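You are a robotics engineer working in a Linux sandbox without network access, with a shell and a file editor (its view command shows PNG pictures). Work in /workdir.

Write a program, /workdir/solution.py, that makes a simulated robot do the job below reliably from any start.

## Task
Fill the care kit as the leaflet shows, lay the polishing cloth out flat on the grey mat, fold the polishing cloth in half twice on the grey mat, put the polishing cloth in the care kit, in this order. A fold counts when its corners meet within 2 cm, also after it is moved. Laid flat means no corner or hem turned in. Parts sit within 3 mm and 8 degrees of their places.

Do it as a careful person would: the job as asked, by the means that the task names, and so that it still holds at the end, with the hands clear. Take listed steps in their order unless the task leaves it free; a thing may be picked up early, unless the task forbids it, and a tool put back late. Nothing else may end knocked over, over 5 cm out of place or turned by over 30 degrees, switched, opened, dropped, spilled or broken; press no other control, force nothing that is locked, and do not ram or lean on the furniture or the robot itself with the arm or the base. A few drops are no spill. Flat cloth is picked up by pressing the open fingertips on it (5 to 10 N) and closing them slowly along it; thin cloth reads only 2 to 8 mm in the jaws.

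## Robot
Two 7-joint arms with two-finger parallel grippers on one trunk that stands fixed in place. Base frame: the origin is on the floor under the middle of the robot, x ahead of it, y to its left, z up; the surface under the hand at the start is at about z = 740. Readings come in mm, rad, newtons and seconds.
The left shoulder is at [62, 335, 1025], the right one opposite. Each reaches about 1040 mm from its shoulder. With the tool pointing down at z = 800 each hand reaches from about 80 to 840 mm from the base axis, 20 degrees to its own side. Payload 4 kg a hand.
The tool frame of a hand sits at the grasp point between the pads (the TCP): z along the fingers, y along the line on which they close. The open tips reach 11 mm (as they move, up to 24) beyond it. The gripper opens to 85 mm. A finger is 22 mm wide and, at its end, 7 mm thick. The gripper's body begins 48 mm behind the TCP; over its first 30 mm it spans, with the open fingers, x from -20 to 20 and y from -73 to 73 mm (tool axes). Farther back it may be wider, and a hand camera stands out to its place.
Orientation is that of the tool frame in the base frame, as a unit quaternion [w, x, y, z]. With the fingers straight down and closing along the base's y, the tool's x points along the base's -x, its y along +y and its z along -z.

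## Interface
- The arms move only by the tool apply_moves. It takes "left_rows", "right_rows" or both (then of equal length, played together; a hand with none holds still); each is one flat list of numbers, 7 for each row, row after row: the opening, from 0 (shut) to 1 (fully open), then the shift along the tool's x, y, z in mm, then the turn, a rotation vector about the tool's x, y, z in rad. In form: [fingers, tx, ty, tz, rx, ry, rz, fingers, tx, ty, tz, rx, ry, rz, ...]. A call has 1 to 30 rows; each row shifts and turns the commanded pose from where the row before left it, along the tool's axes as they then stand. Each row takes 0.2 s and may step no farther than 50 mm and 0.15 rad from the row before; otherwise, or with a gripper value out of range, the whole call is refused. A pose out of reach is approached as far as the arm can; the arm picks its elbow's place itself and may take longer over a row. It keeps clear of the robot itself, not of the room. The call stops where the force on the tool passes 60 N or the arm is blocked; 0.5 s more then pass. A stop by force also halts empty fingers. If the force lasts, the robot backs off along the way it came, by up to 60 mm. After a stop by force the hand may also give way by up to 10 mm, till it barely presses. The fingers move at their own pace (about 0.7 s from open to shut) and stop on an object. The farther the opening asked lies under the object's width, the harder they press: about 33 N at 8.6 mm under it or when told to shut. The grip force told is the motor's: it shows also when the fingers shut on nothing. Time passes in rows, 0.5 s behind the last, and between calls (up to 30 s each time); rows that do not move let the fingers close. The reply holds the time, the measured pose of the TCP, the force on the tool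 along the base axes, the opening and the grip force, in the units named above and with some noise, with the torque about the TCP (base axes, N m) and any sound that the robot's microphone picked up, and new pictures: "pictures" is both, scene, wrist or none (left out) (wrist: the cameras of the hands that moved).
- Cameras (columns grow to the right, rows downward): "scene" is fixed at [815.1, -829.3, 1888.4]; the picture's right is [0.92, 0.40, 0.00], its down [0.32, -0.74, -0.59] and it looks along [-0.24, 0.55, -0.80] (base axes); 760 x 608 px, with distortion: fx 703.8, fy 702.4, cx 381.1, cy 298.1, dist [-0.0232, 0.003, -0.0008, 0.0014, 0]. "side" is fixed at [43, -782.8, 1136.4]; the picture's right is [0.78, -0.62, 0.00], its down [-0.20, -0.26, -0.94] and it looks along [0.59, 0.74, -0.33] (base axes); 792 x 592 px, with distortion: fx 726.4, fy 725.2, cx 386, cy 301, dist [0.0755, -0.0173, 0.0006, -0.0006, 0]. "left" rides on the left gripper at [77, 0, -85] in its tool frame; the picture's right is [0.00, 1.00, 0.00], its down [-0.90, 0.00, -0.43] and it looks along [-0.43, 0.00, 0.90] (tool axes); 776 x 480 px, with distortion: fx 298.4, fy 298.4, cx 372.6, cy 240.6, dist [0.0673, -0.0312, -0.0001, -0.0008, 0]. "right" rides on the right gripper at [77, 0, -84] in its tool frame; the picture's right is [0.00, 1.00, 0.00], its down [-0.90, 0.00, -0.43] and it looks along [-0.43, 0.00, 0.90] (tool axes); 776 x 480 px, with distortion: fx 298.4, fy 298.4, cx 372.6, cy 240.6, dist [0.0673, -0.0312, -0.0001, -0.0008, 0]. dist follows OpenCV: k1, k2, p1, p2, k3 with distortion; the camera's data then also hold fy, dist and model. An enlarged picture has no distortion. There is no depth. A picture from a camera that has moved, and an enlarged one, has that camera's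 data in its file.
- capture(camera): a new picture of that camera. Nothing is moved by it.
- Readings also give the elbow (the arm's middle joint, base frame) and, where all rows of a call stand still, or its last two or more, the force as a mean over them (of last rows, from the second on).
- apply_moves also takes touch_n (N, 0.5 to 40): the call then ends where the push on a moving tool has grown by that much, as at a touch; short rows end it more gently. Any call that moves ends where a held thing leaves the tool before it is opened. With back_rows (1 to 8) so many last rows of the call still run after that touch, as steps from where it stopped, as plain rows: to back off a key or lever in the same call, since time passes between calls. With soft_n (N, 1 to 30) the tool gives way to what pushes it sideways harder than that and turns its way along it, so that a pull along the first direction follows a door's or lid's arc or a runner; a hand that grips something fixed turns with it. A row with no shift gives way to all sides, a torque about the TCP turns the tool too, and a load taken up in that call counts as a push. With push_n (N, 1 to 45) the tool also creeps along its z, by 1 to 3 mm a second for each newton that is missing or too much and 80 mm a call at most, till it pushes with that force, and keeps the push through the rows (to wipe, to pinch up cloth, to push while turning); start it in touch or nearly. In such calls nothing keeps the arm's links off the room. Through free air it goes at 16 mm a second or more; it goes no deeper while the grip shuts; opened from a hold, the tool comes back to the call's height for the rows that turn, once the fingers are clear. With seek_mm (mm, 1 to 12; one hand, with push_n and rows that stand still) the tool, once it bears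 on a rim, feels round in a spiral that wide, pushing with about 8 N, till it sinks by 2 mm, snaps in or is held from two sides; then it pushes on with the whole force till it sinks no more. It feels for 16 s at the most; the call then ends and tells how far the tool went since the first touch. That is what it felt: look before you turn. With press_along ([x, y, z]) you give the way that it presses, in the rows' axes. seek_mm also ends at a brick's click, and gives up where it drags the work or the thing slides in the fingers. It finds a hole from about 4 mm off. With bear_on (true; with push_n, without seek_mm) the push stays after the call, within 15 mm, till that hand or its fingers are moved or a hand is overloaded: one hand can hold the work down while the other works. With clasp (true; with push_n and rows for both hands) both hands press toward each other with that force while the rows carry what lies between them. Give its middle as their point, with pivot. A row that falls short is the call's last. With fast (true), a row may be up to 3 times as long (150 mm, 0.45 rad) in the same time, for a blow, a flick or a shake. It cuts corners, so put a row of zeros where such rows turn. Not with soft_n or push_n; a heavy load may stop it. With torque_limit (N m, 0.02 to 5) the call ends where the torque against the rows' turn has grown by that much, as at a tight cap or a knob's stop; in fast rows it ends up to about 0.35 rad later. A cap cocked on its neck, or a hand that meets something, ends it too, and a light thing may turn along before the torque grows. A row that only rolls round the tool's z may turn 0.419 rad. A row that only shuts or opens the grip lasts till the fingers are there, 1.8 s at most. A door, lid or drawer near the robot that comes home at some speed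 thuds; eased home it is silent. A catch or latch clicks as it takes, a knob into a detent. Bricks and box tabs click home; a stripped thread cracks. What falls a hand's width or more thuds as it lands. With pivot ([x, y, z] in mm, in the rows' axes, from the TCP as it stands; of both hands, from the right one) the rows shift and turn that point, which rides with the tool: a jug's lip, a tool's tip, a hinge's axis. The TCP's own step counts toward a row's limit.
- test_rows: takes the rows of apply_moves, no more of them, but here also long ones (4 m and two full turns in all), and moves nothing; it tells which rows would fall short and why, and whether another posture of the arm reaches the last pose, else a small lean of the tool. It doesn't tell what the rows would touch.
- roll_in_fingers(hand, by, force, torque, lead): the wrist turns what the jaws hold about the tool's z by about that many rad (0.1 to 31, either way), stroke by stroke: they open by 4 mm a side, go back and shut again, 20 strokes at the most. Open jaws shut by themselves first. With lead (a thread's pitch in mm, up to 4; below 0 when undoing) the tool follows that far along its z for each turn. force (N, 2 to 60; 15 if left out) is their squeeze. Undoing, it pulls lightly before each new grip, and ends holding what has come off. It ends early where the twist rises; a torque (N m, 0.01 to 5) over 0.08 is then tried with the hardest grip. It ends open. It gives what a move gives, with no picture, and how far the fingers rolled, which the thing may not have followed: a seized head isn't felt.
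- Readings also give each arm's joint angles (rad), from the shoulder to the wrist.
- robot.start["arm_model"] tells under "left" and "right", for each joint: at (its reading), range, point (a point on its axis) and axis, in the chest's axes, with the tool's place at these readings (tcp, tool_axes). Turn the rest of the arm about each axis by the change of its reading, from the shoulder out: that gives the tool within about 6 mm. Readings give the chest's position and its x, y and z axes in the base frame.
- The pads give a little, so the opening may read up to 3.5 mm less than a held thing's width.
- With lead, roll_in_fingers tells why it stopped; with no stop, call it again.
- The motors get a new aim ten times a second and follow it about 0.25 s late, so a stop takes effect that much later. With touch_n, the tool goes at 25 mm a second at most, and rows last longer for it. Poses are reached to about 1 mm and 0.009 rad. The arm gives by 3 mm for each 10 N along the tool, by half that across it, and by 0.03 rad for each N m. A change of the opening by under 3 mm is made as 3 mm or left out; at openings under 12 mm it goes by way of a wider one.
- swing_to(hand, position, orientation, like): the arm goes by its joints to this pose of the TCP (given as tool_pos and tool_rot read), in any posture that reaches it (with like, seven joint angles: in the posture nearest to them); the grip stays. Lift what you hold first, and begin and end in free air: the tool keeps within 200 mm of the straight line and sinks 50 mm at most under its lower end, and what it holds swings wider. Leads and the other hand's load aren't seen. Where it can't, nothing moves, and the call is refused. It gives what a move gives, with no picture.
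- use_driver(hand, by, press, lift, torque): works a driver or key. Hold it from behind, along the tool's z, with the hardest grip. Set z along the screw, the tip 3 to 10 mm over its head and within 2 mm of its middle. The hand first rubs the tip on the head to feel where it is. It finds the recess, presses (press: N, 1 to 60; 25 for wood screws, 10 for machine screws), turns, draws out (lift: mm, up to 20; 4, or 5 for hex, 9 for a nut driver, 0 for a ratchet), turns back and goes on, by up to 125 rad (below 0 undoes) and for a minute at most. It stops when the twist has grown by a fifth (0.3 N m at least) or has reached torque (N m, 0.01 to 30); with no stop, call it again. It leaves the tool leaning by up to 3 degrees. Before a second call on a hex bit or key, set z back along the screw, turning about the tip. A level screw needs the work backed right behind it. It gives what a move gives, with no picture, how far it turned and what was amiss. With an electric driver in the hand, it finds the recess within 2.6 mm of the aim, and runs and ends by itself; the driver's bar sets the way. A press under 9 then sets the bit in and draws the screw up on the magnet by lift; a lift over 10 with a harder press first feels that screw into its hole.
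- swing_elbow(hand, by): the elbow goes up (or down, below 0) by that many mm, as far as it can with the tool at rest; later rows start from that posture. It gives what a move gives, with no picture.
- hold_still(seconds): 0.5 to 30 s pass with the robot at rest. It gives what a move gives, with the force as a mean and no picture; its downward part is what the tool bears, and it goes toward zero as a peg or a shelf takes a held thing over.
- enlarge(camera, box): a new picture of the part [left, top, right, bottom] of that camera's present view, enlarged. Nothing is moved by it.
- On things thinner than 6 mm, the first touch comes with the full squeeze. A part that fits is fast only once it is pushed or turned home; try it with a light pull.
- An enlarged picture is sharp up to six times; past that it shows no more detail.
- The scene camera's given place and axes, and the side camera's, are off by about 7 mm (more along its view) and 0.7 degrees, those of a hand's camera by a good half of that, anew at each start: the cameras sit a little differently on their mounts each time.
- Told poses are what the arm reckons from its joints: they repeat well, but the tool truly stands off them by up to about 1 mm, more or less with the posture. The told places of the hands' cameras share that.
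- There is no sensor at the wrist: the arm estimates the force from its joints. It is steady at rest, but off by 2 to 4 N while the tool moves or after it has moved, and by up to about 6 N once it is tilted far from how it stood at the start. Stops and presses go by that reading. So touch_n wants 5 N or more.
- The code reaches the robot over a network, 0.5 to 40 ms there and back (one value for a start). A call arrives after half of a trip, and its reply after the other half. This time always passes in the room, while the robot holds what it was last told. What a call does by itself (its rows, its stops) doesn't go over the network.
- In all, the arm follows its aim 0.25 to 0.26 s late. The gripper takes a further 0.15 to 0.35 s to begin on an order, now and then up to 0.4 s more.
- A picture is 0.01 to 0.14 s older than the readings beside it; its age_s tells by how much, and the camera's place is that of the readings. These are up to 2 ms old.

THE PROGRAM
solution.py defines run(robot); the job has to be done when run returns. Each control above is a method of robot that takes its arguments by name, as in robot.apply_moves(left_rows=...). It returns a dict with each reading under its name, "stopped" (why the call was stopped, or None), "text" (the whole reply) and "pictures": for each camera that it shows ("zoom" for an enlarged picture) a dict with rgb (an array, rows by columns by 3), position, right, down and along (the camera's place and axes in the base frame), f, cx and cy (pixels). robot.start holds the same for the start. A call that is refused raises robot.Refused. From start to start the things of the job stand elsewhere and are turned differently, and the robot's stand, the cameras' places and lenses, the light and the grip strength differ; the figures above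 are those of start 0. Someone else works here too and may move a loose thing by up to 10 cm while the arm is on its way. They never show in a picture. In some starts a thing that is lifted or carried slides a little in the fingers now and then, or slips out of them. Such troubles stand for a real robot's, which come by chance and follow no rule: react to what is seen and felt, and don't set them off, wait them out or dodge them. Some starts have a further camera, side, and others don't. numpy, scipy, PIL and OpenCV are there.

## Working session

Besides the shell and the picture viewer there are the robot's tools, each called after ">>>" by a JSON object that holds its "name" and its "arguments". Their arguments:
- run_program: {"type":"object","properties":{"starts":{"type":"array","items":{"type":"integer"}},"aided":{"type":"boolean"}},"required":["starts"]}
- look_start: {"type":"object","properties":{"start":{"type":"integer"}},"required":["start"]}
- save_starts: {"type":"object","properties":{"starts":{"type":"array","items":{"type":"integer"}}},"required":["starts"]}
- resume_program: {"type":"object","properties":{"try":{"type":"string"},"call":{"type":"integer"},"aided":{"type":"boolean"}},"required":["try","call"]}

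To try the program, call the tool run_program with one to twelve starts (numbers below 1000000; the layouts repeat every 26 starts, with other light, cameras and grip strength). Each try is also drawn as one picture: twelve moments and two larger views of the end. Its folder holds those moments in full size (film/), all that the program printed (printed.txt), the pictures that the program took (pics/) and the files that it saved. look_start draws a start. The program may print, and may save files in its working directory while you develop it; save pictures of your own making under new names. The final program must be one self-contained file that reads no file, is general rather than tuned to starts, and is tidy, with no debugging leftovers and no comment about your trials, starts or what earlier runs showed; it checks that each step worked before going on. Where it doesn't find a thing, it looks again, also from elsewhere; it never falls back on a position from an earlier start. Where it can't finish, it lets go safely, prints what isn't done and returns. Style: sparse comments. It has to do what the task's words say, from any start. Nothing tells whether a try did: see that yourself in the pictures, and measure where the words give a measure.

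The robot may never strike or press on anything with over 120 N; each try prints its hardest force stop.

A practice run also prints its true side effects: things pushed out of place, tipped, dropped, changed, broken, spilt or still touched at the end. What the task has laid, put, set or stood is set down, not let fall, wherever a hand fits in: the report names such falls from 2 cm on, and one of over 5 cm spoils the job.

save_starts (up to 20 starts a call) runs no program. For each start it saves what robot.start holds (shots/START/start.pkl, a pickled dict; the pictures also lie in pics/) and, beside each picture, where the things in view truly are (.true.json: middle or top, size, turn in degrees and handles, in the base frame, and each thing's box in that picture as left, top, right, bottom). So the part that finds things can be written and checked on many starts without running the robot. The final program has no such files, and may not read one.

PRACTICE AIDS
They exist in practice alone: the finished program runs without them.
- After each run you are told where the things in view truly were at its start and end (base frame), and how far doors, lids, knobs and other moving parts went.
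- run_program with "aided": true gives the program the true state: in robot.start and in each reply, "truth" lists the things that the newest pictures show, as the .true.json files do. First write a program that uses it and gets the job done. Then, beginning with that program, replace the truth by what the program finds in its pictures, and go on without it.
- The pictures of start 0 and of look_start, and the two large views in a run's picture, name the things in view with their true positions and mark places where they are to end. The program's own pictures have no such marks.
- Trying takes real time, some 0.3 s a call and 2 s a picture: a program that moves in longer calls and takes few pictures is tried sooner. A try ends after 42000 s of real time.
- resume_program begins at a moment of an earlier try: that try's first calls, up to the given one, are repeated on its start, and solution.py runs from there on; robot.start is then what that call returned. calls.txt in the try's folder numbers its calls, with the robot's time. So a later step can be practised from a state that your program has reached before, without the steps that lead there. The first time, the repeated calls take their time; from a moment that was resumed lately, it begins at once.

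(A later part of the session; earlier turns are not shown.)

>>> {"name": "run_program", "arguments": {"starts": [573,574,576,579,580,581,586,587,590,591,593,597], "aided": true}}

```text
start 573: the program ran to its end; ended at 394 s after 128 calls; force stops 0; side effects: none; picture: runs/087_start573/film.png
truly, at the start (base frame, mm): link tube middle [663.0, 289.0, 769.0], turned 45.0 degrees; cleaner bottle middle [741.0, 306.0, 776.0], turned 0.0 degrees; polish tin middle [769.0, 427.0, 754.0], turned 79.0 degrees; black loupe middle [667.0, 229.0, 757.0], turned 131.0 degrees; polishing cloth middle [710.0, -27.0, 748.0], its own corners [[600.0, 24.0, 741.0], [531.0, -37.0, 748.0], [783.0, -134.0, 741.0], [853.0, 94.0, 741.0]], 44% lying open; grey mat top [715.0, -10.0, 740.0], turned -90.0 degrees; care kit top [657.0, -332.0, 745.0], turned -90.0 degrees
truly, at the end (base frame, mm): link tube middle [807.0, -416.0, 774.0], turned 43.0 degrees; cleaner bottle middle [807.0, -250.0, 781.0], turned -4.0 degrees; polish tin middle [806.0, -307.0, 759.0], turned 65.0 degrees; black loupe middle [808.0, -366.0, 762.0], turned 128.0 degrees; polishing cloth middle [652.0, -335.0, 749.0], its own corners [[685.0, -238.0, 758.0], [671.0, -250.0, 756.0], [674.0, -231.0, 746.0], [669.0, -232.0, 752.0]], 27% lying open; grey mat top [715.0, -10.0, 740.0], turned -90.0 degrees; care kit top [657.0, -332.0, 745.0], turned -90.0 degrees; care kit middle [695.0, -332.0, 753.0], turned -90.0 degrees; care kit leaflet middle [1020.0, -83.0, 873.0], turned -90.0 degrees; steel clamp nut middle [578.0, -694.0, 755.0], turned -90.0 degrees; tool rest middle [645.0, -716.0, 765.0], turned -90.0 degrees
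The kit is filled, and the cloth lies folded in it.

start 574: the program ran to its end; ended at 468 s after 162 calls; force stops 0; side effects: none; picture: runs/087_start574/film.png
truly, at the start (base frame, mm): link tube middle [605.0, 343.0, 769.0], turned -121.0 degrees; cleaner bottle middle [523.0, 251.0, 776.0], turned -161.0 degrees; polish tin middle [660.0, 263.0, 754.0], turned 72.0 degrees; black loupe middle [743.0, 316.0, 757.0], turned -96.0 degrees; polishing cloth middle [665.0, 26.0, 748.0], its own corners [[545.0, 4.0, 741.0], [524.0, -85.0, 748.0], [785.0, -22.0, 741.0], [710.0, 206.0, 742.0]], 44% lying open; grey mat top [665.0, -10.0, 740.0], turned -90.0 degrees; care kit top [607.0, -332.0, 745.0], turned -90.0 degrees; care kit middle [645.0, -332.0, 753.0], turned -90.0 degrees
truly, at the end (base frame, mm): link tube middle [750.0, -417.0, 774.0], turned -130.0 degrees; cleaner bottle middle [752.0, -250.0, 781.0], turned -164.0 degrees; polish tin middle [751.0, -307.0, 759.0], turned 70.0 degrees; black loupe middle [751.0, -366.0, 762.0], turned -88.0 degrees; polishing cloth middle [592.0, -350.0, 749.0], its own corners [[641.0, -259.0, 755.0], [624.0, -266.0, 759.0], [626.0, -252.0, 746.0], [623.0, -251.0, 750.0]], 27% lying open; grey mat top [665.0, -10.0, 740.0], turned -90.0 degrees; care kit top [600.0, -331.0, 745.0], turned -90.0 degrees; care kit middle [638.0, -332.0, 753.0], turned -90.0 degrees; steel clamp nut middle [528.0, -694.0, 755.0], turned -90.0 degrees; tool rest middle [595.0, -716.0, 765.0], turned -90.0 degrees
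The kit is filled, and the cloth lies folded in it.

start 576: the program ran to its end; ended at 639 s after 231 calls; force stops 0; side effects: none; picture: runs/087_start576/film.png
truly, at the start (base frame, mm): link tube middle [554.0, 398.0, 769.0], turned 162.0 degrees; cleaner bottle middle [542.0, 258.0, 776.0], turned -160.0 degrees; polish tin middle [718.0, 300.0, 754.0], turned -124.0 degrees; black loupe middle [609.0, 278.0, 757.0], turned -77.0 degrees; polishing cloth middle [602.0, 53.0, 748.0], its own corners [[488.0, 96.0, 741.0], [424.0, 30.0, 749.0], [683.0, -49.0, 741.0], [736.0, 184.0, 742.0]], 45% lying open; grey mat top [615.0, 40.0, 740.0], turned -90.0 degrees; care kit top [557.0, -282.0, 745.0], turned -90.0 degrees; care kit middle [595.0, -282.0, 753.0], turned -90.0 degrees
truly, at the end (base frame, mm): link tube middle [707.0, -366.0, 774.0], turned 144.0 degrees; cleaner bottle middle [708.0, -200.0, 781.0], turned -162.0 degrees; polish tin middle [707.0, -257.0, 759.0], turned -132.0 degrees; black loupe middle [707.0, -317.0, 762.0], turned -76.0 degrees; polishing cloth middle [604.0, 160.0, 750.0], its own corners [[543.0, 275.0, 761.0], [693.0, 79.0, 741.0], [607.0, 184.0, 741.0], [525.0, 249.0, 743.0]], 27% lying open; grey mat top [615.0, 40.0, 740.0], turned -90.0 degrees; care kit top [557.0, -282.0, 745.0], turned -90.0 degrees; care kit middle [595.0, -282.0, 753.0], turned -90.0 degrees; care kit leaflet middle [915.0, -130.0, 873.0], turned -79.0 degrees
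Stopped: too many attempts have failed
Not done: lay the cloth flat; fold it once; fold it again; put it in the kit

start 579: the program ran to its end; ended at 656 s after 236 calls; force stops 0; side effects: none; picture: runs/087_start579/film.png
truly, at the start (base frame, mm): link tube middle [719.0, 203.0, 769.0], turned 174.0 degrees; cleaner bottle middle [400.0, 178.0, 776.0], turned 180.0 degrees; polish tin middle [541.0, 337.0, 754.0], turned -51.0 degrees; black loupe middle [557.0, 218.0, 757.0], turned 67.0 degrees; polishing cloth middle [546.0, -59.0, 748.0], its own corners [[426.0, -30.0, 741.0], [374.0, -103.0, 742.0], [635.0, -151.0, 741.0], [660.0, 88.0, 742.0]], 44% lying open; grey mat top [565.0, -60.0, 740.0], turned -90.0 degrees; care kit top [507.0, -382.0, 745.0], turned -90.0 degrees; care kit middle [545.0, -382.0, 753.0], turned -90.0 degrees
truly, at the end (base frame, mm): link tube middle [658.0, -467.0, 774.0], turned 176.0 degrees; cleaner bottle middle [656.0, -299.0, 781.0], turned 174.0 degrees; polish tin middle [657.0, -357.0, 759.0], turned -41.0 degrees; black loupe middle [657.0, -416.0, 762.0], turned 69.0 degrees; polishing cloth middle [532.0, -45.0, 744.0], its own corners [[732.0, -3.0, 749.0], [581.0, -198.0, 749.0], [454.0, 6.0, 747.0], [487.0, 124.0, 740.0]], 73% lying open; grey mat top [565.0, -60.0, 740.0], turned -90.0 degrees; care kit top [507.0, -382.0, 745.0], turned -90.0 degrees; care kit middle [545.0, -382.0, 753.0], turned -90.0 degrees; care kit leaflet middle [848.0, -254.0, 873.0], turned -87.0 degrees
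Stopped: too many attempts have failed
Not done: lay the cloth flat; fold it once; fold it again; put it in the kit

start 580: the program ran to its end; ended at 380 s after 132 calls; force stops 0; side effects: none; picture: runs/087_start580/film.png
truly, at the start (base frame, mm): link tube middle [545.0, 432.0, 769.0], turned 167.0 degrees; cleaner bottle middle [523.0, 307.0, 776.0], turned 12.0 degrees; polish tin middle [677.0, 376.0, 754.0], turned -81.0 degrees; black loupe middle [703.0, 288.0, 757.0], turned 141.0 degrees; polishing cloth middle [634.0, 41.0, 747.0], its own corners [[513.0, 56.0, 741.0], [465.0, -18.0, 743.0], [734.0, -42.0, 741.0], [734.0, 198.0, 742.0]], 44% lying open; grey mat top [665.0, 40.0, 740.0], turned -90.0 degrees; care kit top [607.0, -282.0, 745.0], turned -90.0 degrees; care kit middle [645.0, -282.0, 753.0], turned -90.0 degrees
truly, at the end (base frame, mm): link tube middle [758.0, -365.0, 774.0], turned 147.0 degrees; cleaner bottle middle [757.0, -200.0, 781.0], turned 11.0 degrees; polish tin middle [757.0, -256.0, 759.0], turned -96.0 degrees; black loupe middle [757.0, -316.0, 762.0], turned 136.0 degrees; polishing cloth middle [601.0, -306.0, 749.0], its own corners [[659.0, -214.0, 751.0], [650.0, -223.0, 754.0], [642.0, -213.0, 746.0], [641.0, -219.0, 747.0]], 26% lying open; grey mat top [665.0, 40.0, 740.0], turned -90.0 degrees; care kit top [607.0, -282.0, 745.0], turned -90.0 degrees; care kit middle [645.0, -282.0, 753.0], turned -90.0 degrees; care kit leaflet middle [921.0, 1.0, 873.0], turned -92.0 degrees; steel clamp nut middle [528.0, -644.0, 755.0], turned -90.0 degrees; tool rest middle [595.0, -666.0, 765.0], turned -90.0 degrees
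The kit is filled, and the cloth lies folded in it.

start 581: the program ran to its end; ended at 639 s after 223 calls; force stops 0; side effects: none; picture: runs/087_start581/film.png
truly, at the start (base frame, mm): link tube middle [697.0, 231.0, 769.0], turned 101.0 degrees; cleaner bottle middle [735.0, 301.0, 776.0], turned 152.0 degrees; polish tin middle [883.0, 173.0, 754.0], turned -104.0 degrees; black loupe middle [496.0, 199.0, 757.0], turned 95.0 degrees; polishing cloth middle [605.0, -24.0, 748.0], its own corners [[499.0, 38.0, 741.0], [426.0, -19.0, 748.0], [665.0, -141.0, 741.0], [757.0, 84.0, 742.0]], 44% lying open; grey mat top [615.0, -60.0, 740.0], turned -90.0 degrees; care kit top [557.0, -382.0, 745.0], turned -90.0 degrees; care kit middle [595.0, -382.0, 753.0], turned -90.0 degrees
truly, at the end (base frame, mm): link tube middle [708.0, -466.0, 774.0], turned 101.0 degrees; cleaner bottle middle [707.0, -299.0, 781.0], turned 150.0 degrees; polish tin middle [707.0, -356.0, 759.0], turned -99.0 degrees; black loupe middle [707.0, -417.0, 762.0], turned 94.0 degrees; polishing cloth middle [630.0, 37.0, 751.0], its own corners [[561.0, 35.0, 744.0], [568.0, 169.0, 741.0], [764.0, -44.0, 742.0], [611.0, -64.0, 741.0]], 30% lying open; grey mat top [615.0, -60.0, 740.0], turned -90.0 degrees; care kit top [557.0, -382.0, 745.0], turned -90.0 degrees; care kit middle [595.0, -382.0, 753.0], turned -90.0 degrees; care kit leaflet middle [912.0, -196.0, 873.0], turned -91.0 degrees
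Stopped: too many attempts have failed
Not done: lay the cloth flat; fold it once; fold it again; put it in the kit

start 586: the program ran to its end; ended at 642 s after 213 calls; force stops 0; side effects: none; picture: runs/087_start586/film.png
truly, at the start (base frame, mm): link tube middle [388.0, 343.0, 769.0], turned 60.0 degrees; cleaner bottle middle [617.0, 380.0, 776.0], turned 22.0 degrees; polish tin middle [444.0, 495.0, 754.0], turned 142.0 degrees; black loupe middle [621.0, 303.0, 757.0], turned -77.0 degrees; polishing cloth middle [592.0, 107.0, 748.0], its own corners [[471.0, 107.0, 741.0], [433.0, 33.0, 742.0], [697.0, 27.0, 742.0], [673.0, 272.0, 743.0]], 44% lying open; grey mat top [565.0, 90.0, 740.0], turned -90.0 degrees; care kit top [507.0, -232.0, 745.0], turned -90.0 degrees; care kit middle [545.0, -232.0, 753.0], turned -90.0 degrees; care kit leaflet middle [842.0, -79.0, 873.0], turned -93.0 degrees
truly, at the end (base frame, mm): link tube middle [658.0, -315.0, 774.0], turned 42.0 degrees; cleaner bottle middle [657.0, -149.0, 781.0], turned 10.0 degrees; polish tin middle [658.0, -205.0, 759.0], turned 111.0 degrees; black loupe middle [657.0, -265.0, 762.0], turned -82.0 degrees; polishing cloth middle [459.0, 132.0, 747.0], its own corners [[543.0, 126.0, 755.0], [433.0, -64.0, 745.0], [560.0, 90.0, 741.0], [428.0, 331.0, 747.0]], 44% lying open; grey mat top [565.0, 90.0, 740.0], turned -90.0 degrees; care kit top [507.0, -232.0, 745.0], turned -90.0 degrees; care kit middle [545.0, -232.0, 753.0], turned -90.0 degrees; care kit leaflet middle [842.0, -79.0, 873.0], turned -93.0 degrees
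Stopped: too many attempts have failed
Not done: lay the cloth flat; fold it once; fold it again; put it in the kit

start 587: the program ran to its end; ended at 352 s after 121 calls; force stops 0; side effects: none; picture: runs/087_start587/film.png
truly, at the start (base frame, mm): link tube middle [622.0, 295.0, 769.0], turned -102.0 degrees; cleaner bottle middle [617.0, 244.0, 776.0], turned 176.0 degrees; polish tin middle [752.0, 318.0, 754.0], turned -35.0 degrees; black loupe middle [493.0, 286.0, 757.0], turned -165.0 degrees; polishing cloth middle [561.0, 19.0, 748.0], its own corners [[441.0, 35.0, 741.0], [395.0, -40.0, 742.0], [659.0, -67.0, 741.0], [658.0, 176.0, 742.0]], 45% lying open; grey mat top [565.0, -10.0, 740.0], turned -90.0 degrees; care kit top [507.0, -332.0, 745.0], turned -90.0 degrees; care kit middle [545.0, -332.0, 753.0], turned -90.0 degrees
truly, at the end (base frame, mm): link tube middle [658.0, -416.0, 774.0], turned -104.0 degrees; cleaner bottle middle [658.0, -250.0, 781.0], turned 171.0 degrees; polish tin middle [658.0, -307.0, 759.0], turned -122.0 degrees; black loupe middle [657.0, -366.0, 762.0], turned -168.0 degrees; polishing cloth middle [506.0, -344.0, 749.0], its own corners [[552.0, -250.0, 754.0], [538.0, -255.0, 756.0], [538.0, -244.0, 746.0], [537.0, -246.0, 749.0]], 27% lying open; grey mat top [565.0, -10.0, 740.0], turned -90.0 degrees; care kit top [507.0, -332.0, 745.0], turned -90.0 degrees; care kit middle [545.0, -332.0, 753.0], turned -90.0 degrees; steel clamp nut middle [428.0, -694.0, 755.0], turned -90.0 degrees; tool rest middle [495.0, -716.0, 765.0], turned -90.0 degrees
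The kit is filled, and the cloth lies folded in it.

start 590: the program ran to its end; ended at 506 s after 185 calls; force stops 0; side effects: none; picture: runs/087_start590/film.png
truly, at the start (base frame, mm): link tube middle [707.0, 453.0, 769.0], turned -48.0 degrees; cleaner bottle middle [446.0, 264.0, 776.0], turned -22.0 degrees; polish tin middle [632.0, 316.0, 754.0], turned 116.0 degrees; black loupe middle [545.0, 402.0, 757.0], turned 175.0 degrees; polishing cloth middle [618.0, 57.0, 748.0], its own corners [[504.0, 99.0, 741.0], [440.0, 34.0, 750.0], [698.0, -48.0, 741.0], [751.0, 188.0, 742.0]], 44% lying open; grey mat top [615.0, 40.0, 740.0], turned -90.0 degrees; care kit top [557.0, -282.0, 745.0], turned -90.0 degrees; care kit middle [595.0, -282.0, 753.0], turned -90.0 degrees; care kit leaflet middle [951.0, -50.0, 873.0], turned -87.0 degrees
truly, at the end (base frame, mm): link tube middle [708.0, -366.0, 774.0], turned -68.0 degrees; cleaner bottle middle [707.0, -201.0, 781.0], turned -29.0 degrees; polish tin middle [707.0, -256.0, 759.0], turned 109.0 degrees; black loupe middle [707.0, -316.0, 762.0], turned 158.0 degrees; polishing cloth middle [552.0, -290.0, 749.0], its own corners [[596.0, -188.0, 758.0], [578.0, -208.0, 753.0], [590.0, -200.0, 746.0], [578.0, -196.0, 750.0]], 26% lying open; grey mat top [615.0, 40.0, 740.0], turned -90.0 degrees; care kit top [557.0, -282.0, 745.0], turned -90.0 degrees; care kit middle [595.0, -282.0, 753.0], turned -90.0 degrees; care kit leaflet middle [951.0, -50.0, 873.0], turned -87.0 degrees; steel clamp nut middle [478.0, -644.0, 755.0], turned -90.0 degrees; tool rest middle [545.0, -666.0, 765.0], turned -90.0 degrees
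The kit is filled, and the cloth lies folded in it.

start 591: the program ran to its end; ended at 427 s after 137 calls; force stops 0; side effects: none; picture: runs/087_start591/film.png
truly, at the start (base frame, mm): link tube middle [679.0, 488.0, 769.0], turned -84.0 degrees; cleaner bottle middle [479.0, 480.0, 776.0], turned 174.0 degrees; polish tin middle [702.0, 409.0, 754.0], turned 132.0 degrees; black loupe middle [498.0, 306.0, 757.0], turned 138.0 degrees; polishing cloth middle [687.0, 155.0, 747.0], its own corners [[565.0, 168.0, 741.0], [521.0, 91.0, 744.0], [788.0, 74.0, 741.0], [782.0, 315.0, 742.0]], 44% lying open; grey mat top [665.0, 90.0, 740.0], turned -90.0 degrees; care kit top [607.0, -232.0, 745.0], turned -90.0 degrees
truly, at the end (base frame, mm): link tube middle [757.0, -316.0, 774.0], turned -101.0 degrees; cleaner bottle middle [756.0, -149.0, 781.0], turned 138.0 degrees; polish tin middle [757.0, -206.0, 759.0], turned 108.0 degrees; black loupe middle [757.0, -265.0, 762.0], turned 132.0 degrees; polishing cloth middle [595.0, -248.0, 749.0], its own corners [[643.0, -150.0, 753.0], [627.0, -158.0, 757.0], [618.0, -155.0, 746.0], [614.0, -158.0, 752.0]], 26% lying open; grey mat top [665.0, 90.0, 740.0], turned -90.0 degrees; care kit top [607.0, -232.0, 745.0], turned -90.0 degrees; care kit middle [645.0, -232.0, 753.0], turned -90.0 degrees; care kit leaflet middle [953.0, 16.0, 873.0], turned -93.0 degrees; steel clamp nut middle [528.0, -594.0, 755.0], turned -90.0 degrees; tool rest middle [595.0, -616.0, 765.0], turned -90.0 degrees
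The kit is filled, and the cloth lies folded in it.

start 593: the program ran to its end; ended at 642 s after 222 calls; force stops 0; side effects: none; picture: runs/087_start593/film.png
truly, at the start (base frame, mm): link tube middle [628.0, 377.0, 769.0], turned 177.0 degrees; cleaner bottle middle [556.0, 235.0, 776.0], turned -39.0 degrees; polish tin middle [767.0, 262.0, 754.0], turned 4.0 degrees; black loupe middle [863.0, 220.0, 757.0], turned -161.0 degrees; polishing cloth middle [588.0, 41.0, 748.0], its own corners [[472.0, 80.0, 741.0], [412.0, 13.0, 743.0], [671.0, -58.0, 741.0], [716.0, 177.0, 742.0]], 44% lying open; grey mat top [615.0, -10.0, 740.0], turned -90.0 degrees; care kit top [557.0, -332.0, 745.0], turned -90.0 degrees; care kit middle [595.0, -332.0, 753.0], turned -90.0 degrees; care kit leaflet middle [886.0, -103.0, 873.0], turned -88.0 degrees
truly, at the end (base frame, mm): link tube middle [707.0, -417.0, 774.0], turned 158.0 degrees; cleaner bottle middle [707.0, -251.0, 781.0], turned -39.0 degrees; polish tin middle [707.0, -306.0, 759.0], turned 14.0 degrees; black loupe middle [706.0, -366.0, 762.0], turned -165.0 degrees; polishing cloth middle [566.0, 19.0, 742.0], its own corners [[593.0, 224.0, 741.0], [768.0, -3.0, 744.0], [553.0, -184.0, 741.0], [381.0, 41.0, 734.0]], 96% lying open; grey mat top [615.0, -10.0, 740.0], turned -90.0 degrees; care kit top [557.0, -332.0, 745.0], turned -90.0 degrees; care kit middle [595.0, -332.0, 753.0], turned -90.0 degrees; care kit leaflet middle [886.0, -103.0, 873.0], turned -88.0 degrees
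Stopped: too many attempts have failed
Not done: lay the cloth flat; fold it once; fold it again; put it in the kit

start 597: the program ran to its end; ended at 403 s after 129 calls; force stops 0; side effects: none; picture: runs/087_start597/film.png
truly, at the start (base frame, mm): link tube middle [586.0, 319.0, 769.0], turned 119.0 degrees; cleaner bottle middle [710.0, 265.0, 776.0], turned 120.0 degrees; polish tin middle [794.0, 277.0, 754.0], turned -83.0 degrees; black loupe middle [566.0, 267.0, 757.0], turned -3.0 degrees; polishing cloth middle [697.0, 70.0, 748.0], its own corners [[578.0, 103.0, 741.0], [522.0, 31.0, 748.0], [785.0, -26.0, 741.0], [817.0, 213.0, 742.0]], 44% lying open; grey mat top [665.0, 40.0, 740.0], turned -90.0 degrees; care kit top [607.0, -282.0, 745.0], turned -90.0 degrees; care kit middle [645.0, -282.0, 753.0], turned -90.0 degrees
truly, at the end (base frame, mm): link tube middle [757.0, -366.0, 774.0], turned 111.0 degrees; cleaner bottle middle [757.0, -199.0, 781.0], turned 122.0 degrees; polish tin middle [758.0, -256.0, 759.0], turned -83.0 degrees; black loupe middle [757.0, -317.0, 762.0], turned -4.0 degrees; polishing cloth middle [603.0, -285.0, 749.0], its own corners [[646.0, -185.0, 751.0], [638.0, -211.0, 752.0], [625.0, -183.0, 746.0], [624.0, -186.0, 750.0]], 27% lying open; grey mat top [665.0, 40.0, 740.0], turned -90.0 degrees; care kit top [607.0, -282.0, 745.0], turned -90.0 degrees; care kit middle [645.0, -282.0, 753.0], turned -90.0 degrees; care kit leaflet middle [972.0, -32.0, 873.0], turned -80.0 degrees; steel clamp nut middle [528.0, -644.0, 755.0], turned -90.0 degrees; tool rest middle [595.0, -666.0, 765.0], turned -90.0 degrees
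The kit is filled, and the cloth lies folded in it.
```

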